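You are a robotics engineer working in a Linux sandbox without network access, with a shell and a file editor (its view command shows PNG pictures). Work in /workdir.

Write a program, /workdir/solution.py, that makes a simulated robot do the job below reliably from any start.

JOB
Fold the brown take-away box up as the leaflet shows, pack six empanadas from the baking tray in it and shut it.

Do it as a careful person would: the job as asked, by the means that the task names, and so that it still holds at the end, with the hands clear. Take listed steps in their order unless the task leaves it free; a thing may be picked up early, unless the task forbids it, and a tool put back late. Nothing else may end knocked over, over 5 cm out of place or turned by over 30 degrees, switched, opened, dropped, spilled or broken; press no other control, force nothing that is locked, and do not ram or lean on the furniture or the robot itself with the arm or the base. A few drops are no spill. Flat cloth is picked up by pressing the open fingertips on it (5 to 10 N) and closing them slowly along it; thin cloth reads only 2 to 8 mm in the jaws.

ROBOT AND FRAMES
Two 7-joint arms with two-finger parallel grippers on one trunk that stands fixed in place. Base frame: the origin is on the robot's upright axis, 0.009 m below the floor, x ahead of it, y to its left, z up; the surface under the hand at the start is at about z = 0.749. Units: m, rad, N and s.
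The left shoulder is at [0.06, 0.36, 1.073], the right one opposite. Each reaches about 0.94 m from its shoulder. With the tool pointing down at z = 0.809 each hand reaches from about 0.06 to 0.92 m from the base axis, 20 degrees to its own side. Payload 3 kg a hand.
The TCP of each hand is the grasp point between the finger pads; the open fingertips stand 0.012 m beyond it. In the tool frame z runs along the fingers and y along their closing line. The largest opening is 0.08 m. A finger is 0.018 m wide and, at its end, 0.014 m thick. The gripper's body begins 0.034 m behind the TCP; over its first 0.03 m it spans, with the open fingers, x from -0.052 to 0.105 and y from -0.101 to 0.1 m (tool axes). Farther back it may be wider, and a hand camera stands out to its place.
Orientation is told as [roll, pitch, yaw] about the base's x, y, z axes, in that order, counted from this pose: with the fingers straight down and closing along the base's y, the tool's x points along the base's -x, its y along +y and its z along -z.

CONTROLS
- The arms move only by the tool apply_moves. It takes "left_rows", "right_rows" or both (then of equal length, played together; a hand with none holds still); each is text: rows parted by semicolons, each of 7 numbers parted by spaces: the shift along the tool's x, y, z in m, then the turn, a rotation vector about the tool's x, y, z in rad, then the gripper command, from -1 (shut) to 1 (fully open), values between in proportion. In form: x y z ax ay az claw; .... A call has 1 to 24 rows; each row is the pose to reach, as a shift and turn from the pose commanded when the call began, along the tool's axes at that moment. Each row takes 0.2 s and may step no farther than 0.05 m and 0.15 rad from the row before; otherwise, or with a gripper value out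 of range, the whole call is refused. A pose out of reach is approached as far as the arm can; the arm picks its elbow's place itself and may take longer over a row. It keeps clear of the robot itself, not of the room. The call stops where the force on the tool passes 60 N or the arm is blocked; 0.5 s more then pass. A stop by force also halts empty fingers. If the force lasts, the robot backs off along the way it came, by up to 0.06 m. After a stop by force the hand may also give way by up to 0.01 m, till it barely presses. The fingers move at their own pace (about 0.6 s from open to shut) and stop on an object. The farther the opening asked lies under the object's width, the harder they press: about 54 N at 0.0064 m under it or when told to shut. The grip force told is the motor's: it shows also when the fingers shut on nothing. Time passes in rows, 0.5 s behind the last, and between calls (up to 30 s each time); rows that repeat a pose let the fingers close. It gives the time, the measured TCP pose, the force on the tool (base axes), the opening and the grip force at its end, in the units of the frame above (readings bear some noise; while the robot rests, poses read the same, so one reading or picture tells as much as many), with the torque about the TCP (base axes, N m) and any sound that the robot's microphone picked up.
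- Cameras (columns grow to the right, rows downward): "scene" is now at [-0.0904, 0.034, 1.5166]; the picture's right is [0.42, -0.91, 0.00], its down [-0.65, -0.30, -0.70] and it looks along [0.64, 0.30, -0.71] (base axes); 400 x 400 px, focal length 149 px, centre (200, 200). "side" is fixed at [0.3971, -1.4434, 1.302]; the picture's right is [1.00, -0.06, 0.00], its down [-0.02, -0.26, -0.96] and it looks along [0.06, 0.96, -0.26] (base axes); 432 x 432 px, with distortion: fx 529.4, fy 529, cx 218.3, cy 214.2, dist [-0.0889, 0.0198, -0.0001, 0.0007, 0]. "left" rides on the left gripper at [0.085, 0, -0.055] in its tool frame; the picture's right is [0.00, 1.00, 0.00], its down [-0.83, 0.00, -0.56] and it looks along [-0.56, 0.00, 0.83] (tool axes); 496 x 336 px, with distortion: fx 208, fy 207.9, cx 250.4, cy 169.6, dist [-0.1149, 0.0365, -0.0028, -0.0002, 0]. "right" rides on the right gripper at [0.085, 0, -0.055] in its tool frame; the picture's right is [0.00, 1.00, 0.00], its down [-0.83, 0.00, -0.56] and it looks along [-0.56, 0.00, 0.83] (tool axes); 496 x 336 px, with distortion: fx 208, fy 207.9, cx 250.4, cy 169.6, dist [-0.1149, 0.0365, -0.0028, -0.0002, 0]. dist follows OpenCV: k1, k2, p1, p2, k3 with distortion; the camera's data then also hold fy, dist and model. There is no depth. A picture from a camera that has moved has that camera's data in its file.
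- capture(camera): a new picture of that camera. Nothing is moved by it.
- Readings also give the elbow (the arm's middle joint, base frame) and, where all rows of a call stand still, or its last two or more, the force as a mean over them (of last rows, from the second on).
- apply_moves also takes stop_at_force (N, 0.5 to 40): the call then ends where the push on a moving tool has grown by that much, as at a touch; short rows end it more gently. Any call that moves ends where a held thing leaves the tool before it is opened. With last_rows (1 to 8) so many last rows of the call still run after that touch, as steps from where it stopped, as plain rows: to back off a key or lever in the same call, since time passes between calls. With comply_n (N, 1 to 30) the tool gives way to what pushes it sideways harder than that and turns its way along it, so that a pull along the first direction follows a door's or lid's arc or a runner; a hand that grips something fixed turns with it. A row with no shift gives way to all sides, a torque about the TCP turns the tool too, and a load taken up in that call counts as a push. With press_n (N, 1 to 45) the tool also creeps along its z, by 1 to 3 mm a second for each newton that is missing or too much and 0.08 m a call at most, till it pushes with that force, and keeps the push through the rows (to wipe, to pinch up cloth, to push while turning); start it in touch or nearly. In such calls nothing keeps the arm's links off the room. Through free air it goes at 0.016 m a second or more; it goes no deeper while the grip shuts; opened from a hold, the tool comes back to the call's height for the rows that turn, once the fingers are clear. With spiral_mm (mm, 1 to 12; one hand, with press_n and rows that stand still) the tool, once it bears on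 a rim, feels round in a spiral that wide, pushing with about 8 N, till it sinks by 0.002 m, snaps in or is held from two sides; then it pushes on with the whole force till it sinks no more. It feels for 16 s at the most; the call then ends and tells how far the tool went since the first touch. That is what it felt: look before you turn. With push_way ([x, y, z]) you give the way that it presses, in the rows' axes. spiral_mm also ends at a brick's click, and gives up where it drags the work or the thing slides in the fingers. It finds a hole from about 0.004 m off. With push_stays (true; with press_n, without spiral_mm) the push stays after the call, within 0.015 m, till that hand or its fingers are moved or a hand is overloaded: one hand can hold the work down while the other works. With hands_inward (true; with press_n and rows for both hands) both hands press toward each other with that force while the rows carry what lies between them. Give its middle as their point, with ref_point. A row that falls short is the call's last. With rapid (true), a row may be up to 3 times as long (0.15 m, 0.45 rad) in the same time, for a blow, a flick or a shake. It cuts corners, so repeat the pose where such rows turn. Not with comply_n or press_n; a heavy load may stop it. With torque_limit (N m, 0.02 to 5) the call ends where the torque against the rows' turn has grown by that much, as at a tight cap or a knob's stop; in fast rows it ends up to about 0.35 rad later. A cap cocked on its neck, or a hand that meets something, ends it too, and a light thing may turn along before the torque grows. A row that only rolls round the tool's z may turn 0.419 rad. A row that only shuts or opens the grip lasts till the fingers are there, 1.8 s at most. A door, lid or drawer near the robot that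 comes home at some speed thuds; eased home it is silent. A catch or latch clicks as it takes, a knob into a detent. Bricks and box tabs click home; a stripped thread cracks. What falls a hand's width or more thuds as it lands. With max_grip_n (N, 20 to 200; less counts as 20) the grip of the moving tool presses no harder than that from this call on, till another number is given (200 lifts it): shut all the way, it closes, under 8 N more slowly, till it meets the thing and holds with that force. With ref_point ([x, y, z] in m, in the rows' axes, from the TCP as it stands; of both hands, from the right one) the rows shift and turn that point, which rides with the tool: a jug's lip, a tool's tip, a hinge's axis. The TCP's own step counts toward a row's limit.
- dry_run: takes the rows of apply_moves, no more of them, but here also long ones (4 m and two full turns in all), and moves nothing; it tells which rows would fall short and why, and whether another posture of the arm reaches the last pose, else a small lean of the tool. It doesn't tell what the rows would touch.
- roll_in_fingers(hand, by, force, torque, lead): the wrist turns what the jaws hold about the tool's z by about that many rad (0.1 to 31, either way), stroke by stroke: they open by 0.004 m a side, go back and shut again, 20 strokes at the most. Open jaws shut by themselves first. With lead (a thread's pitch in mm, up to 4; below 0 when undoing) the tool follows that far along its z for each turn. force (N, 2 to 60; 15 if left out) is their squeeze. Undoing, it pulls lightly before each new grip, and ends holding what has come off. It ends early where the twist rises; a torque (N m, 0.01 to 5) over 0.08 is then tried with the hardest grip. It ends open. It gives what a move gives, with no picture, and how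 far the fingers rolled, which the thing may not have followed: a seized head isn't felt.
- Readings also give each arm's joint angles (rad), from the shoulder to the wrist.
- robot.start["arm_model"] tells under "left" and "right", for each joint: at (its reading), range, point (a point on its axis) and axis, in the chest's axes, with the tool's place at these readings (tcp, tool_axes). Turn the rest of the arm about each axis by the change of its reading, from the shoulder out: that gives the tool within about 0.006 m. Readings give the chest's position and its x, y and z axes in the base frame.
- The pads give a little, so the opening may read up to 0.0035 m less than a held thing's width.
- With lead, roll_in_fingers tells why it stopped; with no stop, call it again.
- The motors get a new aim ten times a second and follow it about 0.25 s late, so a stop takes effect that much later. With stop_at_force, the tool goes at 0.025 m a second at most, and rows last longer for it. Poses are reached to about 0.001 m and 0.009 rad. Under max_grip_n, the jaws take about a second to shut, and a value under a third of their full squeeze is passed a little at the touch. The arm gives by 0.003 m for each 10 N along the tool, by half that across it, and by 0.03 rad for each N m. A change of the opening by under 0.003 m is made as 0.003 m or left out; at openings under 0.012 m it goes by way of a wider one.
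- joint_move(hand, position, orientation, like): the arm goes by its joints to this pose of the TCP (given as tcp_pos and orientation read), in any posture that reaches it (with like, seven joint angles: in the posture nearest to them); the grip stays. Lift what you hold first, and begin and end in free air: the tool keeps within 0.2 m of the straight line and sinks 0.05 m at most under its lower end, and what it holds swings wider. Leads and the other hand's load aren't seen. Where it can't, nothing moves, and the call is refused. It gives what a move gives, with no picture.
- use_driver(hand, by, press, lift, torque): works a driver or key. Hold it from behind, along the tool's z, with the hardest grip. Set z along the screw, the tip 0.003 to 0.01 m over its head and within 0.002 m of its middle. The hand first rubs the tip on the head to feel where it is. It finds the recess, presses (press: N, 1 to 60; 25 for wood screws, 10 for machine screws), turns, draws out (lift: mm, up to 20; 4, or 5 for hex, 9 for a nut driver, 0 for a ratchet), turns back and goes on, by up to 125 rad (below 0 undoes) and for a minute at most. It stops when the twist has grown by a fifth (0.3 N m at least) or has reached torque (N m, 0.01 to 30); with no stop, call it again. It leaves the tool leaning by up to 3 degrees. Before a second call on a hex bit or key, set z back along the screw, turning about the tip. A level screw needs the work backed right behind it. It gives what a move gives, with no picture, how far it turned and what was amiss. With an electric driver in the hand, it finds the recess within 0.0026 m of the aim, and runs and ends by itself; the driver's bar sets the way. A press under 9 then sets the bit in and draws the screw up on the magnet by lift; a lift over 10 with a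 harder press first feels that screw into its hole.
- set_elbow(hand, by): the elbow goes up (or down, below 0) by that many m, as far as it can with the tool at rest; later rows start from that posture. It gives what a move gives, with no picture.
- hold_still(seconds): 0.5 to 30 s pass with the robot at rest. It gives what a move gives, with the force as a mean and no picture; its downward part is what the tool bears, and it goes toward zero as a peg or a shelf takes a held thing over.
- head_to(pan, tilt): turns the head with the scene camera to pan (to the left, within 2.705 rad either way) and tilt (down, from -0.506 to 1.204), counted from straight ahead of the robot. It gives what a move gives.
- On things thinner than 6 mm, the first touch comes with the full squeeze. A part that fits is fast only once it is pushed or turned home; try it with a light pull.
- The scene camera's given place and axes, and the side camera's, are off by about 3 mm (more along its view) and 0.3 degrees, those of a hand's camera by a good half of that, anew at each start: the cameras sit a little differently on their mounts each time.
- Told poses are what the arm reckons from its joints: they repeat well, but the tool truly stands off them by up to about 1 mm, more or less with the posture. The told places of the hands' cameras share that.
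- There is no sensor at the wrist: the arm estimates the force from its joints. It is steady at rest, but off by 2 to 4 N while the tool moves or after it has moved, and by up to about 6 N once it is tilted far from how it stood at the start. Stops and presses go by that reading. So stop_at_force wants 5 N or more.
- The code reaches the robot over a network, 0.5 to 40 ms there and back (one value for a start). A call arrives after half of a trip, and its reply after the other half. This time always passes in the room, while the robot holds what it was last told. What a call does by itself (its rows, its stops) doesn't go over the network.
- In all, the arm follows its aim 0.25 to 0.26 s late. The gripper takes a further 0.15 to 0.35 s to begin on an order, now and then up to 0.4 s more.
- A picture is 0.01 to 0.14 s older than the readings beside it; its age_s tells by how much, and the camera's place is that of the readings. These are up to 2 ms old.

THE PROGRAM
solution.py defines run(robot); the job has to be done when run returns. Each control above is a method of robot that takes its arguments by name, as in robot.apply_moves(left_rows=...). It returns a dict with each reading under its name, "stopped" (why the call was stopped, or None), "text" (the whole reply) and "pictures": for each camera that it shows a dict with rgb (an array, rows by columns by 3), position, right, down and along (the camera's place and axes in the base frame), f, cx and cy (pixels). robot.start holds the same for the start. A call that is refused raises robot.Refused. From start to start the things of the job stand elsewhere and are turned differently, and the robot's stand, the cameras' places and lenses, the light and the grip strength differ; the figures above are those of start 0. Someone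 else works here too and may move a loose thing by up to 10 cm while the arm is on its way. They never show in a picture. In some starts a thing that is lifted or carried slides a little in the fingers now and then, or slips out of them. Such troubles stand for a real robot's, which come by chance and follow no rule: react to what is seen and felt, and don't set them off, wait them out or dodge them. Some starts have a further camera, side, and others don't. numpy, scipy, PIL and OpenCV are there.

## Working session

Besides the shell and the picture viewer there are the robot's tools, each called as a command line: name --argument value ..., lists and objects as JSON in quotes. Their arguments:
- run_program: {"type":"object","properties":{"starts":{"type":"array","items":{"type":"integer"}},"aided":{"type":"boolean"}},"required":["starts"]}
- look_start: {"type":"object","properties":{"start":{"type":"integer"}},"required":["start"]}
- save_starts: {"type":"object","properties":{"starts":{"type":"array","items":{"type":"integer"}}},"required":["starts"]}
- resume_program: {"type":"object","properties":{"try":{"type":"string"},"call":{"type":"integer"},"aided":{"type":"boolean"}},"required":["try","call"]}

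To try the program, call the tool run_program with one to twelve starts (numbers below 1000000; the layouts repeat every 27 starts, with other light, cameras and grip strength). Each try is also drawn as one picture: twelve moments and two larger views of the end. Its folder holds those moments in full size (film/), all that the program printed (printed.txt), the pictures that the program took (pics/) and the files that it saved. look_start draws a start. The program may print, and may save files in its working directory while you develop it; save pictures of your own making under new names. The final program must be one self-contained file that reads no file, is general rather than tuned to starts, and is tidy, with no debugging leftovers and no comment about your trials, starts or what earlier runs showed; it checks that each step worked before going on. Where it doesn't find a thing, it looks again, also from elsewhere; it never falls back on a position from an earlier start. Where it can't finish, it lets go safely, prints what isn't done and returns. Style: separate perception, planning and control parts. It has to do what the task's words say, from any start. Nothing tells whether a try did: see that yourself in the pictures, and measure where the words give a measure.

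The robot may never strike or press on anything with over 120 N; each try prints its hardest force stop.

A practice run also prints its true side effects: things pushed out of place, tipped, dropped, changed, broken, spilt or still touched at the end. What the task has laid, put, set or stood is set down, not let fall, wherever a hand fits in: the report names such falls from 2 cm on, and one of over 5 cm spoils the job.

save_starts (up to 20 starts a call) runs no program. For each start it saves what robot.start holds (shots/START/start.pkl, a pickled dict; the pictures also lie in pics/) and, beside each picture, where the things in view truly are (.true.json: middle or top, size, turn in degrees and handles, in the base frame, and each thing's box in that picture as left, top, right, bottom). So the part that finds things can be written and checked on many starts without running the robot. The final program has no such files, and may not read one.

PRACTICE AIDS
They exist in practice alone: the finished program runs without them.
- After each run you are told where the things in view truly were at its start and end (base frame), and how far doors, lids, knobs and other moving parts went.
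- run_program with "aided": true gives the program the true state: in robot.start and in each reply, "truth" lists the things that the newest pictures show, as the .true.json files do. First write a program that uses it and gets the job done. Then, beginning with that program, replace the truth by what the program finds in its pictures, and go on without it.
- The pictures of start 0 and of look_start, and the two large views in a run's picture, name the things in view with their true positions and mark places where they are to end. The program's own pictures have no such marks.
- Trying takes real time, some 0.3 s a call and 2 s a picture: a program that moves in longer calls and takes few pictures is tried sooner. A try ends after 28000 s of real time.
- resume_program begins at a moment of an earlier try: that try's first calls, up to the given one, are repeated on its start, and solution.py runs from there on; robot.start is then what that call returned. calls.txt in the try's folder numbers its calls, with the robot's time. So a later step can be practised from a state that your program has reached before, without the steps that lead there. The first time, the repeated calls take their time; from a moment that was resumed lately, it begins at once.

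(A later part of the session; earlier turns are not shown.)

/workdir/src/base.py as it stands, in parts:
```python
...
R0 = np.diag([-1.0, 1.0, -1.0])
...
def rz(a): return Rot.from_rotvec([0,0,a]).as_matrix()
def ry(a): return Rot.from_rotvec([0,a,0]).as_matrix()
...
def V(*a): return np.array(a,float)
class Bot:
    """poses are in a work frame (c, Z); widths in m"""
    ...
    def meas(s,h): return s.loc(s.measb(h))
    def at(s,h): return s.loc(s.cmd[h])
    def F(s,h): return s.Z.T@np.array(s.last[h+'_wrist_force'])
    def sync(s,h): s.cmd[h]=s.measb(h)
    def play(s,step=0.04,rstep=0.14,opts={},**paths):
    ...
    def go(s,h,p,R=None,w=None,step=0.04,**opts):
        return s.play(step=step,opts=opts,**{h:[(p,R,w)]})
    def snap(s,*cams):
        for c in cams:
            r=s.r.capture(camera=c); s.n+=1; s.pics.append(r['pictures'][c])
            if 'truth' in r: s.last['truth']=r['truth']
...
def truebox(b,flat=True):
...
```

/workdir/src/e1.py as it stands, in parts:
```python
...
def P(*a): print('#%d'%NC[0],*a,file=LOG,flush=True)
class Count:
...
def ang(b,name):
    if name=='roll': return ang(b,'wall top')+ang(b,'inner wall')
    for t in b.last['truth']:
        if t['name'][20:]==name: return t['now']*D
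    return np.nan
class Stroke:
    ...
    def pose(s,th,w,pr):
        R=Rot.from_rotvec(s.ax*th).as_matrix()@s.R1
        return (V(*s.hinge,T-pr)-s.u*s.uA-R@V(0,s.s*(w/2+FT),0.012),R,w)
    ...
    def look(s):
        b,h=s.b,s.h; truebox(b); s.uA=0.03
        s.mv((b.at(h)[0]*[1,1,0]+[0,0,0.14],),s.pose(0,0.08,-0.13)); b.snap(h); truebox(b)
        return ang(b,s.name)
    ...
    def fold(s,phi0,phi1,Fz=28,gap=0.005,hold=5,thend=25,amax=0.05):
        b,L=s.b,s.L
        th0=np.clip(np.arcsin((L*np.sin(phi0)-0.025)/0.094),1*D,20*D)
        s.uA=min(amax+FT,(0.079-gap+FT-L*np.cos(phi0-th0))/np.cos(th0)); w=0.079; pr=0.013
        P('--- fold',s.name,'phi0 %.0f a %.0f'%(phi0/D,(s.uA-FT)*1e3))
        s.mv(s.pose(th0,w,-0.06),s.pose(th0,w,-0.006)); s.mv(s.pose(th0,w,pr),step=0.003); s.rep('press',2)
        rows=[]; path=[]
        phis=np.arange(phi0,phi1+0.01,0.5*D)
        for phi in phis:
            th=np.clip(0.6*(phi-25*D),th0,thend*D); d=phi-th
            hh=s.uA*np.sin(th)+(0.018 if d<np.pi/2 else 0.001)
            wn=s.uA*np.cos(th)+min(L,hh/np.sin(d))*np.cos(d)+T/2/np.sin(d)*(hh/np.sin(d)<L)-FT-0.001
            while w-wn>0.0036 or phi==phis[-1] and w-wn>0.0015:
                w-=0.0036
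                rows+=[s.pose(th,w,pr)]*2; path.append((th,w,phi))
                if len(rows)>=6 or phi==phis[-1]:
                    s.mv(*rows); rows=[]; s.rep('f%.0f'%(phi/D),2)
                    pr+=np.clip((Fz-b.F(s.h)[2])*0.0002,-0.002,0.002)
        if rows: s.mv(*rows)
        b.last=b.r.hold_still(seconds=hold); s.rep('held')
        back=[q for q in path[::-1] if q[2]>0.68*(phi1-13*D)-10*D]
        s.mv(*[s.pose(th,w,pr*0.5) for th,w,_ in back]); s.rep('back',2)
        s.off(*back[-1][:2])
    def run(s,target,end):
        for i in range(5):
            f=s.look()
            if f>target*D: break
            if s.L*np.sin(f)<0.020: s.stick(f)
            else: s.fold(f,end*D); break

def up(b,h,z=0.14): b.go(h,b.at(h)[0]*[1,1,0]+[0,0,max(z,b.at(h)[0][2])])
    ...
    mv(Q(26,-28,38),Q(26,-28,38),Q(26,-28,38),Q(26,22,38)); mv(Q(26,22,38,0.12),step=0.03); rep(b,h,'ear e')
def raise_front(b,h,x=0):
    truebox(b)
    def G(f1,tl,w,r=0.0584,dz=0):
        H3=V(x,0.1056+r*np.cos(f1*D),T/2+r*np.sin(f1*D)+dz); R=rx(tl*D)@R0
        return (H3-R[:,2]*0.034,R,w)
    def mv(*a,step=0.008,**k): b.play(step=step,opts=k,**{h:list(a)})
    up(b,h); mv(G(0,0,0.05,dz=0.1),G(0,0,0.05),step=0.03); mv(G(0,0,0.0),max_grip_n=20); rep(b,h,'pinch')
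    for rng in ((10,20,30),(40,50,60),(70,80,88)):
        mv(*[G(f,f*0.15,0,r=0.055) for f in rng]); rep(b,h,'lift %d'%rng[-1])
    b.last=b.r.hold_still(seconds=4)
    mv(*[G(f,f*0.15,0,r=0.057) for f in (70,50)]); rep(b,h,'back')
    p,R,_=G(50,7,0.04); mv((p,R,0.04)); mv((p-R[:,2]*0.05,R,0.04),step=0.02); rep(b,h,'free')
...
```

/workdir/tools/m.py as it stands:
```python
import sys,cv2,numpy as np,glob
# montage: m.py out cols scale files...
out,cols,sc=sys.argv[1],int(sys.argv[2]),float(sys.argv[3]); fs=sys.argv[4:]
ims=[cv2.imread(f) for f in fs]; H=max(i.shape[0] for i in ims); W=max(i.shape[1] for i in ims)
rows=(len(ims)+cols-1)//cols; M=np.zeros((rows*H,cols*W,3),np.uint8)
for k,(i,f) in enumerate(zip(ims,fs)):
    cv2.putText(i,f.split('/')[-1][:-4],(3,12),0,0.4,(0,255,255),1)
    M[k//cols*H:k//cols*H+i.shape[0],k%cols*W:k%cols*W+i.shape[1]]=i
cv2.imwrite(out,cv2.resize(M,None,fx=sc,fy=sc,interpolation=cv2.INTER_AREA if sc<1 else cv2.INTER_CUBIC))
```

resume_program --try "024_start13" --call 252 --aided true

```text
start 13: the program ran to its end; ended at 409 s after 12 calls; force stops 0; side effects: order box front is still touched; order box inner is still touched; picture: runs/029_start13/film.png
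truly, at the start (base frame, m): brown take-away box middle [0.554, -0.045, 0.75], turned -169.0 degrees; empanada middle [0.682, 0.27, 0.764], turned 123.0 degrees; brown take-away box inside top [0.554, -0.047, 0.751], turned -169.0 degrees; empanada middle [0.628, 0.495, 0.764], turned 129.0 degrees; empanada middle [0.558, 0.446, 0.764], turned 122.0 degrees; empanada middle [0.752, 0.319, 0.764], turned 128.0 degrees; empanada middle [0.62, 0.358, 0.764], turned 127.0 degrees; empanada middle [0.69, 0.407, 0.764], turned 120.0 degrees; brown take-away box front wall middle [0.529, 0.084, 0.75], turned to -0.0 degrees (shut 90.0, open 0.0); brown take-away box right side middle [0.424, -0.07, 0.75], turned to 0.0 degrees (shut 90.0, open 0.0); brown take-away box right front ear middle [0.399, 0.06, 0.75], turned to -0.0 degrees (shut 90.0, open 0.0); brown take-away box wall top middle [0.524, 0.113, 0.75], turned to -0.0 degrees (shut 90.0, open 0.0); brown take-away box inner wall middle [0.518, 0.141, 0.75], turned to -0.0 degrees (shut 90.0, open 0.0); brown take-away box left side middle [0.684, -0.021, 0.75], turned to 0.0 degrees (shut 90.0, open 0.0); brown take-away box back wall middle [0.578, -0.175, 0.75], turned to -0.0 degrees (shut 90.0, open 0.0); brown take-away box left front ear middle [0.659, 0.109, 0.75], turned to -0.0 degrees (shut 90.0, open 0.0)
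truly, at the end (base frame, m): brown take-away box middle [0.598, -0.055, 0.75], turned -169.0 degrees; empanada middle [0.682, 0.27, 0.764], turned 123.0 degrees; brown take-away box inside top [0.599, -0.056, 0.751], turned -169.0 degrees; empanada middle [0.558, 0.446, 0.764], turned 122.0 degrees; empanada middle [0.752, 0.319, 0.764], turned 128.0 degrees; brown take-away box front wall middle [0.578, 0.049, 0.776], turned to 89.9 degrees (shut 90.0, open 0.0); brown take-away box inner wall middle [0.579, 0.044, 0.778], turned to 106.8 degrees (shut 90.0, open 0.0); brown take-away box wall top middle [0.579, 0.046, 0.803], turned to 73.5 degrees (shut 90.0, open 0.0); brown take-away box left front ear middle [0.655, 0.061, 0.777], turned to 89.6 degrees (shut 90.0, open 0.0); brown take-away box right front ear middle [0.502, 0.031, 0.777], turned to 89.6 degrees (shut 90.0, open 0.0); brown take-away box back wall middle [0.624, -0.184, 0.75], turned to -0.0 degrees (shut 90.0, open 0.0); brown take-away box right back ear middle [0.542, -0.172, 0.777], turned to 87.8 degrees (shut 90.0, open 0.0); brown take-away box left back ear middle [0.695, -0.14, 0.777], turned to 90.3 degrees (shut 90.0, open 0.0); brown take-away box left side middle [0.703, -0.034, 0.776], turned to 88.7 degrees (shut 90.0, open 0.0); brown take-away box right side middle [0.494, -0.075, 0.776], turned to 88.7 degrees (shut 90.0, open 0.0); brown take-away box lid middle [0.649, -0.309, 0.75], turned to 0.0 degrees (shut 90.0, open 0.0)
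truly, parts that move: brown take-away box front wall turns from 90 (shut) to 0 (open) degrees: -0 at the start, -0 to 90.5 on the way, 89.9 at the end; brown take-away box right side turns from 90 (shut) to 0 (open) degrees: 0 at the start, 0 to 88.7 on the way, 88.7 at the end; brown take-away box right front ear turns from 90 (shut) to 0 (open) degrees: -0 at the start, -0 to 89.6 on the way, 89.6 at the end; brown take-away box wall top turns from 90 (shut) to 0 (open) degrees: -0 at the start, -0 to 73.5 on the way, 73.5 at the end; brown take-away box inner wall turns from 90 (shut) to 0 (open) degrees: -0 at the start, -0 to 123.7 on the way, 106.8 at the end; brown take-away box left side turns from 90 (shut) to 0 (open) degrees: 0 at the start, 0 to 88.7 on the way, 88.7 at the end; brown take-away box back wall turns from 90 (shut) to 0 (open) degrees: -0 at the start, -0 to -0 on the way, -0 at the end; brown take-away box left front ear turns from 90 (shut) to 0 (open) degrees: -0 at the start, -0 to 89.6 on the way, 89.6 at the end
#12 SHORT r p[  -4.  -147.1  129. ] e[ -3.6  -0.1 -11. ] F[ 0.2  0.3 -1.9] w79.4 box[0 0 1] y-169 t0 FW=90 IW=107 WT=74 RBE=88 LBE=90 LS=89 RS=89
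```

```bash
cd /workdir; R=$(ls -d runs/*|tail -1); cat $R/log.txt; python3 tools/m.py v/a.png 2 1.3 $R/pics/*.png
```

```text
#253 open y101.4 z21.7 WT51.7 IW121.9 FW90.3 [ 1. -3.  0.] w11.5 g2
#254 press 11 y102.1 z11.6 WT54.5 IW121.9 FW90.4 [-2. -2. 14.] w11.4 g1
#255 press 5 y101.0 z10.4 WT70.1 IW105.9 FW90.5 [-5.  1. 24.] w11.4 g0
#256 press -2 y100.7 z10.3 WT71.0 IW105.0 FW90.5 [-11.   6.  40.] w11.4 g0
#257 pinch 20 y101.1 z10.3 WT71.1 IW105.1 FW90.1 [-9.  8. 41.] w10.2 g19
#258 pinch 26 y101.3 z10.3 WT71.1 IW105.5 FW90.0 [-10.   7.  41.] w9.9 g30
#259 pinch 32 y101.4 z10.3 WT71.3 IW105.7 FW89.9 [-9.  7. 41.] w9.8 g29
#260 pinch 40 y101.8 z10.2 WT71.6 IW106.3 FW89.7 [-10.   8.  42.] w9.1 g37
#261 pinch 50 y101.9 z10.2 WT71.5 IW106.7 FW89.7 [-9.  7. 42.] w8.8 g48
#262 pinch 200 y102.0 z10.2 WT71.2 IW107.5 FW89.7 [-7.  7. 40.] w8.3 g47
#263 less y102.3 z10.2 WT73.5 IW106.8 FW90.0 [-2.  1. 20.] w7.7 g42[ WARN:0@0.010] global loadsave.cpp:275 findDecoder imread_('runs/029_start13/pics/*.png'): can't open/read file: check file path/integrity
Traceback (most recent call last):
  File "/workdir/tools/m.py", line 4, in <module>
    ims=[cv2.imread(f) for f in fs]; H=max(i.shape[0] for i in ims); W=max(i.shape[1] for i in ims)
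                                       ~~~^^^^^^^^^^^^^^^^^^^^^^^^^
  File "/workdir/tools/m.py", line 4, in <genexpr>
    ims=[cv2.imread(f) for f in fs]; H=max(i.shape[0] for i in ims); W=max(i.shape[1] for i in ims)
                                           ^^^^^^^
AttributeError: 'NoneType' object has no attribute 'shape'
```

```bash
cd /workdir; cat src/base.py src/e1.py > solution.py; cat >> solution.py <<'EOF'
def run(robot):
    b=Bot(Count(robot,252)); h='left'
    b.c=V(0.554,-0.0455,0.7487); b.Z=rz(10.7*D); truebox(b)
    def rep(b,h,tag): P(tag,'y%.1f z%.1f WT%.1f IW%.1f FW%.1f'%(b.meas(h)[0][1]*1e3,b.meas(h)[0][2]*1e3-12,ang(b,'wall top')/D,ang(b,'inner wall')/D,ang(b,'front wall')/D),np.round(b.F(h)),'w%.1f g%.0f'%(b.last[h+'_width']*1e3,b.last[h+'_grip_force']))
    b.play(left=[(None,None,0.013)]*6); b.sync(h); rep(b,h,'open')
    b.play(left=[(None,None,0.0081)]*8); rep(b,h,'cage')
    p,R=b.at(h)
    for z in (11,8,5,2,-1,-4):
        b.go(h,V(p[0],p[1],z/1e3+0.012),step=0.002); rep(b,h,'press %d'%z)
    b.go(h,V(p[0],p[1],0.028),step=0.004); rep(b,h,'unload')
    b.play(left=[(None,None,0.06)]*6); b.sync(h); rep(b,h,'open')
    up(b,h); rep(b,h,'up'); b.snap(h); rep(b,h,'up')
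EOF
```

```text
(no output)
```

resume_program --try "024_start13" --call 252 --aided true

```text
start 13: the program ran to its end; ended at 405 s after 12 calls; force stops 0; side effects: order box back is still touched; picture: runs/030_start13/film.png
truly, at the start (base frame, m): brown take-away box middle [0.554, -0.045, 0.75], turned -169.0 degrees; empanada middle [0.682, 0.27, 0.764], turned 123.0 degrees; brown take-away box inside top [0.554, -0.047, 0.751], turned -169.0 degrees; empanada middle [0.628, 0.495, 0.764], turned 129.0 degrees; empanada middle [0.558, 0.446, 0.764], turned 122.0 degrees; empanada middle [0.752, 0.319, 0.764], turned 128.0 degrees; empanada middle [0.62, 0.358, 0.764], turned 127.0 degrees; empanada middle [0.69, 0.407, 0.764], turned 120.0 degrees; brown take-away box front wall middle [0.529, 0.084, 0.75], turned to -0.0 degrees (shut 90.0, open 0.0); brown take-away box right side middle [0.424, -0.07, 0.75], turned to 0.0 degrees (shut 90.0, open 0.0); brown take-away box right front ear middle [0.399, 0.06, 0.75], turned to -0.0 degrees (shut 90.0, open 0.0); brown take-away box wall top middle [0.524, 0.113, 0.75], turned to -0.0 degrees (shut 90.0, open 0.0); brown take-away box inner wall middle [0.518, 0.141, 0.75], turned to -0.0 degrees (shut 90.0, open 0.0); brown take-away box left side middle [0.684, -0.021, 0.75], turned to 0.0 degrees (shut 90.0, open 0.0); brown take-away box back wall middle [0.578, -0.175, 0.75], turned to -0.0 degrees (shut 90.0, open 0.0); brown take-away box left front ear middle [0.659, 0.109, 0.75], turned to -0.0 degrees (shut 90.0, open 0.0)
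truly, at the end (base frame, m): brown take-away box middle [0.598, -0.056, 0.75], turned -168.0 degrees; empanada middle [0.682, 0.27, 0.764], turned 123.0 degrees; brown take-away box inside top [0.599, -0.058, 0.751], turned -168.0 degrees; empanada middle [0.558, 0.446, 0.764], turned 122.0 degrees; empanada middle [0.752, 0.319, 0.764], turned 128.0 degrees; empanada middle [0.62, 0.358, 0.764], turned 127.0 degrees; empanada middle [0.69, 0.407, 0.764], turned 120.0 degrees; brown take-away box back wall middle [0.625, -0.185, 0.75], turned to -0.0 degrees (shut 90.0, open 0.0); brown take-away box inner wall middle [0.575, 0.057, 0.809], turned to 66.8 degrees (shut 90.0, open 0.0); brown take-away box right back ear middle [0.54, -0.174, 0.779], turned to 87.7 degrees (shut 90.0, open 0.0); brown take-away box left back ear middle [0.7, -0.14, 0.78], turned to 90.1 degrees (shut 90.0, open 0.0); brown take-away box wall top middle [0.57, 0.079, 0.794], turned to 32.8 degrees (shut 90.0, open 0.0); brown take-away box lid middle [0.651, -0.31, 0.75], turned to 0.0 degrees (shut 90.0, open 0.0); brown take-away box right lid wing middle [0.531, -0.339, 0.75], turned to 0.1 degrees (shut 90.0, open 0.0); brown take-away box left lid wing middle [0.773, -0.289, 0.75], turned to 0.2 degrees (shut 90.0, open 0.0); brown take-away box right side middle [0.491, -0.078, 0.776], turned to 83.5 degrees (shut 90.0, open 0.0)
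truly, parts that move: brown take-away box front wall turns from 90 (shut) to 0 (open) degrees: -0 at the start, -0 to 90.5 on the way, 51.8 at the end; brown take-away box right side turns from 90 (shut) to 0 (open) degrees: 0 at the start, 0 to 88.3 on the way, 83.5 at the end; brown take-away box right front ear turns from 90 (shut) to 0 (open) degrees: -0 at the start, -0 to -0 on the way, -0 at the end; brown take-away box wall top turns from 90 (shut) to 0 (open) degrees: -0 at the start, -0 to 62.8 on the way, 32.8 at the end; brown take-away box inner wall turns from 90 (shut) to 0 (open) degrees: -0 at the start, -0 to 123.7 on the way, 66.8 at the end; brown take-away box left side turns from 90 (shut) to 0 (open) degrees: 0 at the start, 0 to 88.2 on the way, 80.3 at the end; brown take-away box back wall turns from 90 (shut) to 0 (open) degrees: -0 at the start, -0 to -0 on the way, -0 at the end; brown take-away box left front ear turns from 90 (shut) to 0 (open) degrees: -0 at the start, -0 to -0 on the way, -0 at the end
   #3 stopped in row 4 (left hand): the held thing left the tool; the commanded pose is now the measured one
   #9 stopped in row 5 (left hand): the held thing left the tool; the commanded pose is now the measured one
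```

```bash
cd /workdir; R=$(ls -d runs/*|tail -1); cat $R/log.txt
```

```text
#253 open y101.5 z21.7 WT50.8 IW121.4 FW90.2 [ 1. -3.  0.] w13.4 g2
#254 cage y101.9 z21.1 WT54.1 IW123.3 FW90.5 [-1. -0.  1.] w8.5 g6
#255 press 11 y102.7 z13.2 WT56.7 IW122.1 FW90.5 [1. 0. 0.] w8.0 g4
#256 press 8 y101.4 z12.6 WT57.0 IW121.8 FW90.5 [-0.  4.  9.] w8.2 g4
#257 press 5 y100.8 z11.4 WT57.3 IW121.5 FW90.5 [-2.  3. 14.] w8.2 g4
#258 press 2 y100.2 z11.3 WT57.6 IW121.1 FW90.5 [-4.  4. 22.] w8.2 g4
#259 press -1 y100.0 z11.2 WT58.6 IW120.1 FW90.4 [-5.  5. 25.] w8.2 g5
#260 press -4 y99.9 z11.0 WT62.2 IW116.4 FW90.3 [-5.  6. 31.] w8.5 g7
#261 unload y101.1 z11.0 WT62.8 IW116.9 FW90.2 [ 1. -2.  0.] w7.8 g3
#262 open y100.5 z12.4 WT45.3 IW94.8 FW88.4 [-0.  0.  3.] w60.3 g0
#263 up y101.2 z127.0 WT32.8 IW66.8 FW51.8 [ 1. -1. -1.] w60.2 g0
#264 up y101.2 z127.0 WT32.8 IW66.8 FWnan [ 1. -1. -1.] w60.2 g0
```

```bash
cd /workdir; cat src/base.py src/e1.py > solution.py; cat >> solution.py <<'EOF'
def run(robot):
    b=Bot(Count(robot,252)); h='left'
    b.c=V(0.554,-0.0455,0.7487); b.Z=rz(10.7*D); truebox(b)
    def rep(b,h,tag): P(tag,'y%.1f z%.1f WT%.1f IW%.1f FW%.1f'%(b.meas(h)[0][1]*1e3,b.meas(h)[0][2]*1e3-12,ang(b,'wall top')/D,ang(b,'inner wall')/D,ang(b,'front wall')/D),np.round(b.F(h)),'w%.1f g%.0f'%(b.last[h+'_width']*1e3,b.last[h+'_grip_force']),b.last['stopped'] or '',[l for l in b.last['text'].split('\n') if 'sound' in l or 'click' in l or 'heard' in l])
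    def rel(dz,w,n=1,m=0,**k):
        b.last=b.r.apply_moves(left_rows=';'.join('0 0 %.5f 0 0 0 %.4f'%(dz/1e3*min(1,(i+1)/n),w/40-1) for i in range(n+m)),**k); b.sync(h); b.w[h]=w/1e3; rep(b,h,'dz%g w%g'%(dz,w))
    rel(0,11.5,6); rel(10,11.5,5); rel(6,11.5,3); rel(3,11.5,2,20); rel(-7,11.5,3)
    rel(0,8.1,8)
    for i in range(6):
        rel(3,8.1,2)
        if b.F(h)[2]>48: break
    rel(0,8.1,15)
    rel(0,11.5,8)
    rel(-10,11.5,5); rel(0,60,6)
    up(b,h); rep(b,h,'up'); b.snap(h); rep(b,h,'up')
EOF
```

```text
(no output)
```

resume_program --try "024_start13" --call 252 --aided true

```text
start 13: the program ran to its end; ended at 421 s after 18 calls; force stops 0; side effects: order box back is still touched; picture: runs/031_start13/film.png
truly, at the start (base frame, m): brown take-away box middle [0.554, -0.045, 0.75], turned -169.0 degrees; empanada middle [0.682, 0.27, 0.764], turned 123.0 degrees; brown take-away box inside top [0.554, -0.047, 0.751], turned -169.0 degrees; empanada middle [0.628, 0.495, 0.764], turned 129.0 degrees; empanada middle [0.558, 0.446, 0.764], turned 122.0 degrees; empanada middle [0.752, 0.319, 0.764], turned 128.0 degrees; empanada middle [0.62, 0.358, 0.764], turned 127.0 degrees; empanada middle [0.69, 0.407, 0.764], turned 120.0 degrees; brown take-away box front wall middle [0.529, 0.084, 0.75], turned to -0.0 degrees (shut 90.0, open 0.0); brown take-away box right side middle [0.424, -0.07, 0.75], turned to 0.0 degrees (shut 90.0, open 0.0); brown take-away box right front ear middle [0.399, 0.06, 0.75], turned to -0.0 degrees (shut 90.0, open 0.0); brown take-away box wall top middle [0.524, 0.113, 0.75], turned to -0.0 degrees (shut 90.0, open 0.0); brown take-away box inner wall middle [0.518, 0.141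, 0.75], turned to -0.0 degrees (shut 90.0, open 0.0); brown take-away box left side middle [0.684, -0.021, 0.75], turned to 0.0 degrees (shut 90.0, open 0.0); brown take-away box back wall middle [0.578, -0.175, 0.75], turned to -0.0 degrees (shut 90.0, open 0.0); brown take-away box left front ear middle [0.659, 0.109, 0.75], turned to -0.0 degrees (shut 90.0, open 0.0)
truly, at the end (base frame, m): brown take-away box middle [0.601, -0.055, 0.75], turned -169.0 degrees; empanada middle [0.682, 0.27, 0.764], turned 123.0 degrees; brown take-away box inside top [0.602, -0.057, 0.751], turned -169.0 degrees; empanada middle [0.558, 0.446, 0.764], turned 122.0 degrees; empanada middle [0.752, 0.319, 0.764], turned 128.0 degrees; empanada middle [0.62, 0.358, 0.764], turned 127.0 degrees; empanada middle [0.69, 0.407, 0.764], turned 120.0 degrees; brown take-away box back wall middle [0.627, -0.185, 0.75], turned to -0.0 degrees (shut 90.0, open 0.0); brown take-away box wall top middle [0.581, 0.046, 0.802], turned to 87.6 degrees (shut 90.0, open 0.0); brown take-away box right back ear middle [0.545, -0.172, 0.776], turned to 87.7 degrees (shut 90.0, open 0.0); brown take-away box left back ear middle [0.698, -0.141, 0.776], turned to 90.2 degrees (shut 90.0, open 0.0); brown take-away box inner wall middle [0.582, 0.042, 0.777], turned to 91.6 degrees (shut 90.0, open 0.0); brown take-away box front wall middle [0.581, 0.048, 0.776], turned to 89.5 degrees (shut 90.0, open 0.0); brown take-away box lid middle [0.651, -0.31, 0.75], turned to 0.0 degrees (shut 90.0, open 0.0); brown take-away box right lid wing middle [0.531, -0.337, 0.75], turned to 0.1 degrees (shut 90.0, open 0.0); brown take-away box left lid wing middle [0.773, -0.29, 0.75], turned to 0.2 degrees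 (shut 90.0, open 0.0)
truly, parts that move: brown take-away box front wall turns from 90 (shut) to 0 (open) degrees: -0 at the start, -0 to 90.5 on the way, 89.5 at the end; brown take-away box right side turns from 90 (shut) to 0 (open) degrees: 0 at the start, 0 to 89.1 on the way, 89.1 at the end; brown take-away box right front ear turns from 90 (shut) to 0 (open) degrees: -0 at the start, -0 to -0 on the way, -0 at the end; brown take-away box wall top turns from 90 (shut) to 0 (open) degrees: -0 at the start, -0 to 87.6 on the way, 87.6 at the end; brown take-away box inner wall turns from 90 (shut) to 0 (open) degrees: -0 at the start, -0 to 123.7 on the way, 91.6 at the end; brown take-away box left side turns from 90 (shut) to 0 (open) degrees: 0 at the start, 0 to 89.1 on the way, 89.1 at the end; brown take-away box back wall turns from 90 (shut) to 0 (open) degrees: -0 at the start, -0 to -0 on the way, -0 at the end; brown take-away box left front ear turns from 90 (shut) to 0 (open) degrees: -0 at the start, -0 to -0 on the way, -0 at the end
```

```bash
cd /workdir; R=$(ls -d runs/*|tail -1); cat $R/log.txt
```

```text
#253 dz0 w11.5 y101.4 z21.7 WT51.7 IW121.9 FW90.3 [ 1. -3.  0.] w11.5 g2  []
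#254 dz10 w11.5 y102.3 z11.6 WT54.4 IW122.2 FW90.4 [-4. -0. 13.] w11.5 g1  []
#255 dz6 w11.5 y101.1 z10.4 WT70.1 IW106.1 FW90.5 [-5.  2. 23.] w11.4 g0  []
#256 dz3 w11.5 y101.1 z10.4 WT70.3 IW105.8 FW90.5 [-7.  2. 29.] w11.4 g0  []
#257 dz-7 w11.5 y101.3 z10.4 WT70.2 IW105.9 FW90.3 [-3. -1. 16.] w11.5 g1  []
#258 dz0 w8.1 y102.7 z10.5 WT70.0 IW107.9 FW89.8 [ 1. -1.  0.] w10.9 g4 stopped in row 6 (left hand): the held thing left the tool; the commanded pose is now the measured one []
#259 dz3 w8.1 y101.9 z10.5 WT68.3 IW108.6 FW90.5 [ 0. -0.  9.] w11.8 g1  []
#260 dz3 w8.1 y102.0 z10.5 WT69.3 IW110.0 FW90.2 [-1.  3. 14.] w8.3 g3  []
#261 dz3 w8.1 y102.0 z10.2 WT72.2 IW107.2 FW90.0 [-3.  3. 20.] w8.3 g3  []
#262 dz3 w8.1 y101.3 z9.8 WT77.8 IW101.4 FW89.9 [-5.  5. 26.] w8.6 g5  []
#263 dz3 w8.1 y101.3 z9.3 WT83.4 IW95.7 FW89.8 [-7.  6. 31.] w9.0 g6  ['heard: click, click']
#264 dz3 w8.1 y101.1 z9.2 WT83.9 IW95.3 FW89.8 [-9.  8. 37.] w9.0 g6  []
#265 dz0 w8.1 y101.1 z8.9 WT85.7 IW93.5 FW89.8 [-8.  7. 36.] w9.0 g7  []
#266 dz0 w11.5 y101.2 z9.2 WT85.5 IW93.7 FW89.5 [ 1.  1. -1.] w11.2 g0  []
#267 dz-10 w11.5 y101.1 z8.9 WT87.6 IW91.6 FW89.5 [ 4. -4. 11.] w11.2 g0  []
#268 dz0 w60 y101.1 z9.0 WT87.6 IW91.6 FW89.5 [ 2. -0. -2.] w59.8 g0  []
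#269 up y101.4 z121.1 WT87.6 IW91.6 FW89.5 [ 1.  1. -1.] w59.8 g0  []
#270 up y101.4 z121.1 WT87.6 IW91.6 FW89.5 [ 1.  1. -1.] w59.8 g0  []
```

```bash
cd /workdir
ls pics | head; ls runs/003_start3/pics | head -40; ls runs/004_start13/pics | head -20
```

```text
ls: cannot access 'runs/003_start3/pics': No such file or directory
ls: cannot access 'runs/004_start13/pics': No such file or directory
```

```bash
cd /workdir; cat src/base.py src/e1.py > solution.py; cat >> solution.py <<'EOF'
def run(robot):
    b=Bot(Count(robot,270)); h='left'
    b.c=V(0.554,-0.0455,0.7487); b.Z=rz(10.7*D); truebox(b)
    b.last=b.r.apply_moves(right_rows='0 0 -0.02 0 0 0 1;0 0 -0.06 0 0 0 1;0 0 -0.1 0 0 0 1'); b.sync('right')
    b.go('right',V(0,-0.3,0.16)); b.go('left',V(0.05,0.05,0.2))
    for y in (0.05,-0.05):
        b.go('left',V(0.07,y,0.2),ry(-15*D)@R0); b.snap('left')
    b.go('left',V(0.0,0.2,0.2),R0)
    for name,hinge,out,L,yaw in (('right lid wing',(-0.1025,-0.275),180,0.0435,90),('left lid wing',(0.1025,-0.275),0,0.0435,90),('lid flap',(0,-0.361),-90,0.0445,0)):
        s=Stroke(b,'right',name,hinge,out*D,L,yaw*D); s.run(80,155); P('rest',s.look()/D)
    b.snap('scene')
EOF
```

```text
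(no output)
```

resume_program --try "031_start13" --call 270 --aided true

```text
start 13: the program ran to its end; ended at 620 s after 154 calls; force stops 0; side effects: none; picture: runs/032_start13/film.png
truly, at the start (base frame, m): brown take-away box middle [0.554, -0.045, 0.75], turned -169.0 degrees; empanada middle [0.682, 0.27, 0.764], turned 123.0 degrees; brown take-away box inside top [0.554, -0.047, 0.751], turned -169.0 degrees; empanada middle [0.628, 0.495, 0.764], turned 129.0 degrees; empanada middle [0.558, 0.446, 0.764], turned 122.0 degrees; empanada middle [0.752, 0.319, 0.764], turned 128.0 degrees; empanada middle [0.62, 0.358, 0.764], turned 127.0 degrees; empanada middle [0.69, 0.407, 0.764], turned 120.0 degrees; brown take-away box front wall middle [0.529, 0.084, 0.75], turned to -0.0 degrees (shut 90.0, open 0.0); brown take-away box right side middle [0.424, -0.07, 0.75], turned to 0.0 degrees (shut 90.0, open 0.0); brown take-away box right front ear middle [0.399, 0.06, 0.75], turned to -0.0 degrees (shut 90.0, open 0.0); brown take-away box wall top middle [0.524, 0.113, 0.75], turned to -0.0 degrees (shut 90.0, open 0.0); brown take-away box inner wall middle [0.518, 0.141, 0.75], turned to -0.0 degrees (shut 90.0, open 0.0); brown take-away box left side middle [0.684, -0.021, 0.75], turned to 0.0 degrees (shut 90.0, open 0.0); brown take-away box back wall middle [0.578, -0.175, 0.75], turned to -0.0 degrees (shut 90.0, open 0.0); brown take-away box left front ear middle [0.659, 0.109, 0.75], turned to -0.0 degrees (shut 90.0, open 0.0)
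truly, at the end (base frame, m): brown take-away box middle [0.554, 0.006, 0.75], turned -170.0 degrees; empanada middle [0.682, 0.27, 0.764], turned 123.0 degrees; brown take-away box inside top [0.554, 0.005, 0.751], turned -170.0 degrees; empanada middle [0.628, 0.495, 0.764], turned 129.0 degrees; empanada middle [0.558, 0.446, 0.764], turned 122.0 degrees; empanada middle [0.752, 0.319, 0.764], turned 128.0 degrees; empanada middle [0.62, 0.358, 0.764], turned 127.0 degrees; empanada middle [0.69, 0.407, 0.764], turned 120.0 degrees; brown take-away box lid flap middle [0.621, -0.368, 0.761], turned to 30.9 degrees (shut 90.0, open 0.0); brown take-away box wall top middle [0.536, 0.108, 0.802], turned to 87.5 degrees (shut 90.0, open 0.0); brown take-away box front wall middle [0.536, 0.11, 0.776], turned to 89.5 degrees (shut 90.0, open 0.0); brown take-away box inner wall middle [0.537, 0.104, 0.777], turned to 91.7 degrees (shut 90.0, open 0.0); brown take-away box lid middle [0.6, -0.249, 0.75], turned to 0.0 degrees (shut 90.0, open 0.0); brown take-away box right lid wing middle [0.502, -0.271, 0.771], turned to 95.3 degrees (shut 90.0, open 0.0); brown take-away box left lid wing middle [0.719, -0.232, 0.759], turned to 26.9 degrees (shut 90.0, open 0.0); brown take-away box left side middle [0.659, 0.025, 0.776], turned to 89.1 degrees (shut 90.0, open 0.0)
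truly, parts that move: brown take-away box front wall turns from 90 (shut) to 0 (open) degrees: -0 at the start, -0 to 90.5 on the way, 89.5 at the end; brown take-away box right side turns from 90 (shut) to 0 (open) degrees: 0 at the start, 0 to 89.1 on the way, 89.1 at the end; brown take-away box right front ear turns from 90 (shut) to 0 (open) degrees: -0 at the start, -0 to 89.6 on the way, 89.6 at the end; brown take-away box wall top turns from 90 (shut) to 0 (open) degrees: -0 at the start, -0 to 87.6 on the way, 87.5 at the end; brown take-away box inner wall turns from 90 (shut) to 0 (open) degrees: -0 at the start, -0 to 123.7 on the way, 91.7 at the end; brown take-away box left side turns from 90 (shut) to 0 (open) degrees: 0 at the start, 0 to 89.1 on the way, 89.1 at the end; brown take-away box back wall turns from 90 (shut) to 0 (open) degrees: -0 at the start, -0.1 to -0 on the way, -0 at the end; brown take-away box left front ear turns from 90 (shut) to 0 (open) degrees: -0 at the start, -0 to 89.6 on the way, 89.6 at the end
```

```bash
cd /workdir; R=$(ls -d runs/*|tail -1); cat $R/log.txt; ls $R/pics
```

```text
#280 --- stick right lid wing phi0 0 a 32
#311 held  th34.5 phi70 w58.6 g13 Fz34 M-0.58 a34 gap-0 h-0.9 sh-5 
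#312 off   th34.4 phi39 w80.0 g0 Fz-3 M-0.63 a15 gap72 h-74.0 sh-9 
#314 --- fold right lid wing phi0 39 a 39
#323 held  th24.1 phi163 w13.0 g0 Fz27 M0.01 a41 gap10 h7.1 sh-2 
#325 off   th25.0 phi96 w79.8 g0 Fz-2 M-0.34 a27 gap76 h-45.2 sh-4 
#327 rest 95.8
#329 --- stick left lid wing phi0 0 a 32
#359 held  th33.5 phi32 w51.5 g0 Fz32 M1.07 a32 gap-14 h-24.8 sh2 
#360 off   th33.4 phi32 w80.0 g0 Fz1 M0.09 a20 gap65 h-81.3 sh-5 
#362 --- fold left lid wing phi0 32 a 37
#371 held  th25.7 phi48 w26.9 g56 Fz38 M0.36 a-6 gap-3 h8.5 sh-42 
#373 off   th24.9 phi27 w80.0 g0 Fz-0 M-0.07 a-17 gap86 h-65.5 sh-48 
#375 rest 26.8
#377 --- stick lid flap phi0 0 a 31
#407 held  th34.4 phi68 w57.9 g12 Fz38 M-0.18 a32 gap-1 h-0.2 sh0 
#408 off   th34.0 phi38 w79.7 g0 Fz-3 M-0.21 a12 gap72 h-73.4 sh-11 
#410 --- fold lid flap phi0 38 a 38
#419 held  th24.2 phi51 w27.4 g53 Fz45 M0.40 a-8 gap-1 h13.3 sh-51 
#421 off   th24.9 phi31 w80.0 g0 Fz-2 M-0.05 a-21 gap90 h-61.3 sh-54 
#423 rest 30.9
316_left.json
316_left.png
321_left.json
321_left.png
323_left.json
323_left.png
327_right.json
327_right.png
362_right.json
362_right.png
376_right.json
376_right.png
378_right.json
378_right.png
412_right.json
412_right.png
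426_right.json
426_right.png
428_right.json
428_right.png
463_right.json
463_right.png
476_right.json
476_right.png
477_scene.json
477_scene.png
```

```bash
cd /workdir; R=runs/032_start13; python3 - <<'EOF'
import cv2,numpy as np
R='/workdir/runs/032_start13/pics/'
a=[cv2.imread(R+f)[::-1,::-1] for f in ('321_left.png','323_left.png')]
s=cv2.imread(R+'477_scene.png')
s=cv2.resize(s[100:260,140:340],None,fx=5,fy=5,interpolation=cv2.INTER_CUBIC)
m=np.hstack(a); m=cv2.resize(m,(1000,339))
cv2.imwrite('/workdir/v/a.png',np.vstack([m,s]))
EOF
```

```text
(no output)
```

View /workdir/v/a.png

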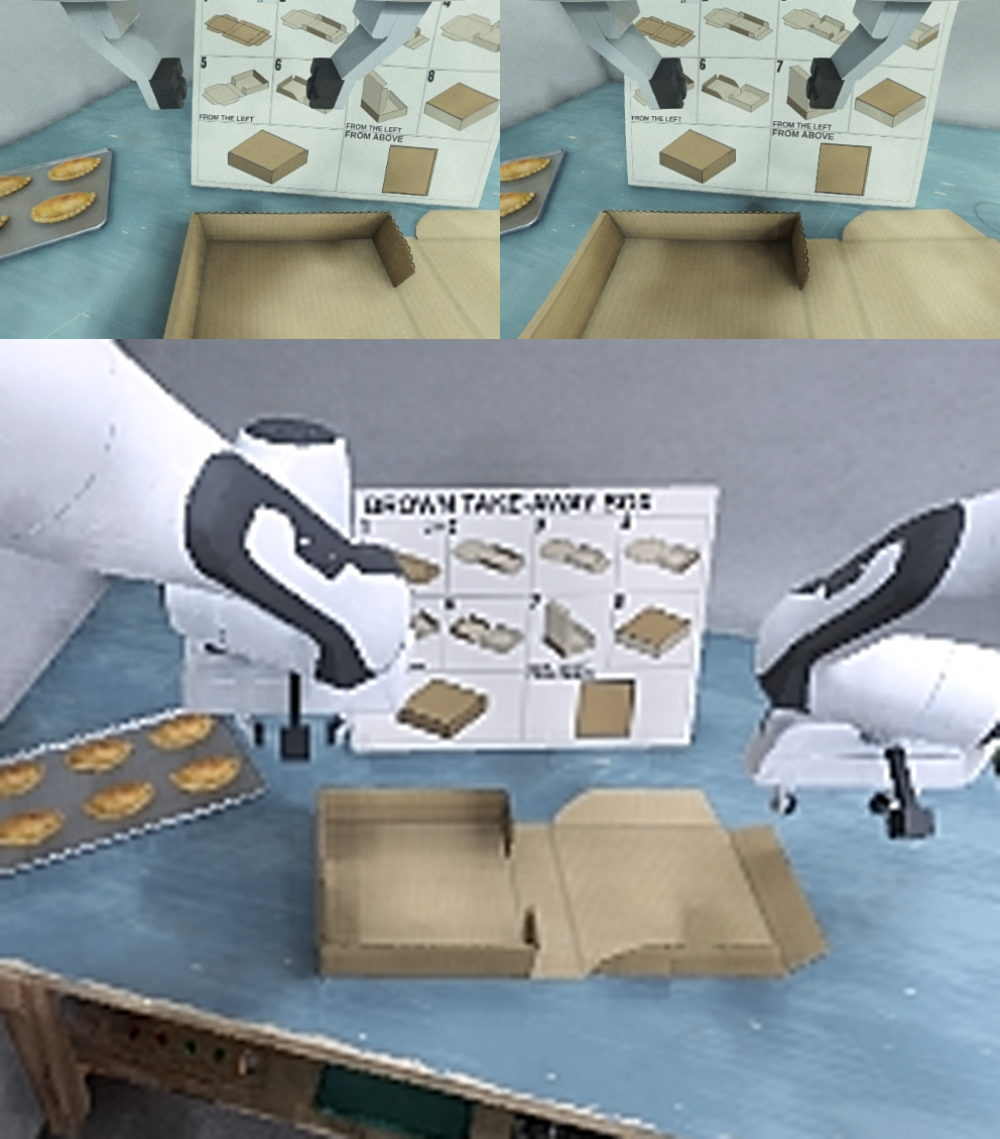

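```bash
cd /workdir; python3 - <<'EOF'
s=open('src/e1.py').read()
i=s.rfind('def raise_front'); s=s[:i]
s=s.replace("th=np.clip(0.6*(phi-25*D),th0,thend*D)","th=np.clip(0.6*(phi-(45 if L>0.046 else 70)*D),th0,thend*D)")
s=s.replace("th0=np.clip(np.arcsin((L*np.sin(phi0)-0.025)/0.094),1*D,20*D)","th0=np.clip(np.arcsin((L*np.sin(phi0)-0.028)/0.094),0*D,20*D)")
s=s.replace("<0.020: s.stick","<0.022: s.stick")
open('src/e1.py','w').write(s)
EOF
cat src/base.py src/e1.py > solution.py; cat >> solution.py <<'EOF'
def run(robot):
    b=Bot(Count(robot,424)); h='left'
    b.c=V(0.554,-0.0455,0.7487); b.Z=rz(10.7*D); truebox(b)
    for name,hinge,out,L,yaw in (('lid flap',(0,-0.361),-90,0.0445,0),('left lid wing',(0.1025,-0.275),0,0.0435,90)):
        s=Stroke(b,'right',name,hinge,out*D,L,yaw*D,1); s.run(80,155); P('rest',s.look()/D)
    b.snap('scene')
EOF
```

```text
(no output)
```

resume_program --try "032_start13" --call 424 --aided true

```text
start 13: the program ran to its end; ended at 707 s after 59 calls; force stops 0; side effects: none; picture: runs/033_start13/film.png
truly, at the start (base frame, m): brown take-away box middle [0.554, -0.045, 0.75], turned -169.0 degrees; empanada middle [0.682, 0.27, 0.764], turned 123.0 degrees; brown take-away box inside top [0.554, -0.047, 0.751], turned -169.0 degrees; empanada middle [0.628, 0.495, 0.764], turned 129.0 degrees; empanada middle [0.558, 0.446, 0.764], turned 122.0 degrees; empanada middle [0.752, 0.319, 0.764], turned 128.0 degrees; empanada middle [0.62, 0.358, 0.764], turned 127.0 degrees; empanada middle [0.69, 0.407, 0.764], turned 120.0 degrees; brown take-away box front wall middle [0.529, 0.084, 0.75], turned to -0.0 degrees (shut 90.0, open 0.0); brown take-away box right side middle [0.424,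 -0.07, 0.75], turned to 0.0 degrees (shut 90.0, open 0.0); brown take-away box right front ear middle [0.399, 0.06, 0.75], turned to -0.0 degrees (shut 90.0, open 0.0); brown take-away box wall top middle [0.524, 0.113, 0.75], turned to -0.0 degrees (shut 90.0, open 0.0); brown take-away box inner wall middle [0.518, 0.141, 0.75], turned to -0.0 degrees (shut 90.0, open 0.0); brown take-away box left side middle [0.684, -0.021, 0.75], turned to 0.0 degrees (shut 90.0, open 0.0); brown take-away box back wall middle [0.578, -0.175, 0.75], turned to -0.0 degrees (shut 90.0, open 0.0); brown take-away box left front ear middle [0.659, 0.109, 0.75], turned to -0.0 degrees (shut 90.0, open 0.0)
truly, at the end (base frame, m): brown take-away box middle [0.539, 0.018, 0.75], turned -174.0 degrees; empanada middle [0.682, 0.27, 0.764], turned 123.0 degrees; brown take-away box inside top [0.539, 0.016, 0.751], turned -174.0 degrees; empanada middle [0.628, 0.495, 0.764], turned 129.0 degrees; empanada middle [0.558, 0.446, 0.764], turned 122.0 degrees; empanada middle [0.752, 0.319, 0.764], turned 128.0 degrees; empanada middle [0.62, 0.358, 0.764], turned 127.0 degrees; empanada middle [0.69, 0.407, 0.764], turned 120.0 degrees; brown take-away box left lid wing middle [0.666, -0.234, 0.771], turned to 93.0 degrees (shut 90.0, open 0.0); brown take-away box wall top middle [0.529, 0.12, 0.802], turned to 87.5 degrees (shut 90.0, open 0.0); brown take-away box front wall middle [0.529, 0.123, 0.776], turned to 89.5 degrees (shut 90.0, open 0.0); brown take-away box inner wall middle [0.529, 0.117, 0.777], turned to 91.7 degrees (shut 90.0, open 0.0); brown take-away box lid middle [0.565, -0.24, 0.75], turned to 0.0 degrees (shut 90.0, open 0.0); brown take-away box lid flap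 middle [0.575, -0.342, 0.772], turned to 87.9 degrees (shut 90.0, open 0.0); brown take-away box right front ear middle [0.452, 0.113, 0.776], turned to 89.6 degrees (shut 90.0, open 0.0); brown take-away box left back ear middle [0.627, -0.077, 0.776], turned to 89.2 degrees (shut 90.0, open 0.0)
truly, parts that move: brown take-away box front wall turns from 90 (shut) to 0 (open) degrees: -0 at the start, -0 to 89.5 on the way, 89.5 at the end; brown take-away box right side turns from 90 (shut) to 0 (open) degrees: 0 at the start, 0 to 89.1 on the way, 89.1 at the end; brown take-away box right front ear turns from 90 (shut) to 0 (open) degrees: -0 at the start, -0 to 89.6 on the way, 89.6 at the end; brown take-away box wall top turns from 90 (shut) to 0 (open) degrees: -0 at the start, -0 to 87.6 on the way, 87.5 at the end; brown take-away box inner wall turns from 90 (shut) to 0 (open) degrees: -0 at the start, -0 to 91.7 on the way, 91.7 at the end; brown take-away box left side turns from 90 (shut) to 0 (open) degrees: 0 at the start, 0 to 89.1 on the way, 89.1 at the end; brown take-away box back wall turns from 90 (shut) to 0 (open) degrees: -0 at the start, -0.1 to -0 on the way, -0 at the end; brown take-away box left front ear turns from 90 (shut) to 0 (open) degrees: -0 at the start, -0 to -0 on the way, -0 at the end
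```

```bash
cd /workdir; R=$(ls -d runs/*|tail -1); cat $R/log.txt
```

```text
#426 --- fold lid flap phi0 31 a 36
#435 held  th24.5 phi150 w15.0 g7 Fz30 M0.33 a32 gap14 h18.5 sh-3 
#437 off   th15.9 phi88 w80.0 g0 Fz-1 M-0.00 a26 gap64 h-42.7 sh-10 
#439 rest 88.0
#441 --- stick left lid wing phi0 27 a 36
#466 held  th27.0 phi92 w48.0 g0 Fz29 M0.68 a36 gap1 h18.8 sh2 
#467 off   th27.2 phi52 w79.5 g0 Fz-0 M0.00 a18 gap62 h-63.0 sh-14 
#469 --- fold left lid wing phi0 52 a 45
#478 held  th25.8 phi158 w17.4 g0 Fz28 M0.55 a45 gap9 h7.9 sh3 
#480 off   th13.2 phi93 w79.8 g0 Fz0 M-0.26 a39 gap52 h-46.0 sh-1 
#482 rest 93.0
```

```bash
cd /workdir
python3 - <<'EOF'
import pickle
s=pickle.load(open('/workdir/shots/13/start.pkl','rb'))
print(s.keys())
import pprint; pprint.pprint(s['arm_model'],width=200,compact=True)
print(s['text'])
EOF
```

```text
dict_keys(['stopped', 'text', 'time', 'left_tcp_pos', 'left_orientation', 'left_wrist_force', 'left_moment', 'left_width', 'left_grip_force', 'left_joint angles', 'left_elbow', 'right_tcp_pos', 'right_orientation', 'right_wrist_force', 'right_moment', 'right_width', 'right_grip_force', 'right_joint angles', 'right_elbow', 'chest position', 'chest axes', 'head pan, tilt', 'pictures', 'arm_model'])
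{'left': {'at': [-0.111, -0.46548, 0.00401, 2.52026, 0.00314, 1.08699, -0.10734],
          'axis': [[0.0, 0.0, -1.0], [-0.1108, 0.9938, 0.0], [0.4461, 0.0498, -0.8936], [-0.1072, 0.9942, 0.0018], [-0.88, -0.0958, 0.4653], [-0.1087, 0.9941, -0.001], [0.0, 0.001, 1.0]],
          'point': [[0.06, 0.36, 0.0], [0.06, 0.36, 0.0], [-0.081, 0.3443, 0.2824], [-0.0077, 0.3521, 0.3194], [0.3684, 0.3929, 0.2138], [0.3684, 0.3929, 0.2138], [0.4559, 0.4023, 0.1068]],
          'range': [[-2.86234, 2.86234], [-1.72788, 1.72788], [-2.86234, 2.86234], [0.10472, 3.03687], [-2.86234, 2.86234], [-0.57596, 3.12414], [-3.64774, 2.07694]],
          'slides': [False, False, False, False, False, False, False],
          'tcp': [0.4559, 0.4022, 0.0068],
          'tool_axes': [[-1.0, -0.0016, 0.0], [-0.0016, 1.0, -0.001], [0.0, -0.001, -1.0]]},
 'right': {'at': [0.60545, 0.0857, 0.10524, 2.09056, -0.011, 0.96569, 0.71611],
           'axis': [[0.0, 0.0, 1.0], [-0.5692, 0.8222, 0.0], [0.0704, 0.0487, 0.9963], [-0.6522, 0.758, 0.009], [0.6202, 0.5403, -0.5688], [-0.6569, 0.7539, -0.0001], [0.0001, 0.0, -1.0]],
           'point': [[0.06, -0.36, 0.0], [0.06, -0.36, 0.0], [0.0823, -0.3446, 0.3148], [0.1445, -0.2909, 0.3078], [0.4186, -0.0533, 0.1573], [0.4186, -0.0533, 0.1573], [0.485, 0.0045, 0.0503]],
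           'range': [[-2.86234, 2.86234], [-1.72788, 1.72788], [-2.86234, 2.86234], [0.10472, 3.03687], [-2.86234, 2.86234], [-0.57596, 3.12414], [-3.64774, 2.07694]],
           'slides': [False, False, False, False, False, False, False],
           'tcp': [0.485, 0.0045, -0.0497],
           'tool_axes': [[-1.0, -0.0007, -0.0001], [-0.0007, 1.0, 0.0], [0.0001, 0.0, -1.0]]}}
time: 0.0
left_tcp_pos: [0.456, 0.4023, 1.0797]
left_orientation: [-0.002, 0.0, 0.002]
left_wrist_force: [0.0, 0.0, 0.0]
left_moment: [0.0, 0.0, 0.0]
left_width: 0.08
left_grip_force: 0.0
left_joint angles: [-0.112, -0.466, 0.003, 2.52, 0.003, 1.087, -0.106]
left_elbow: [-0.008, 0.3519, 1.3921]
right_tcp_pos: [0.485, 0.0046, 1.0232]
right_orientation: [0.0, 0.0, 0.0]
right_wrist_force: [0.0, 0.0, 0.0]
right_moment: [0.0, 0.0, 0.0]
right_width: 0.08
right_grip_force: 0.0
right_joint angles: [0.606, 0.086, 0.105, 2.091, -0.01, 0.965, 0.716]
right_elbow: [0.1449, -0.2909, 1.3811]
chest position: [-0.0001, -0.0001, 1.073]
chest axes: [[1.0, 0.0001, 0.0], [-0.0001, 1.0, 0.0], [0.0, 0.0, 1.0]]
head pan, tilt: [0.183, 0.829]
```

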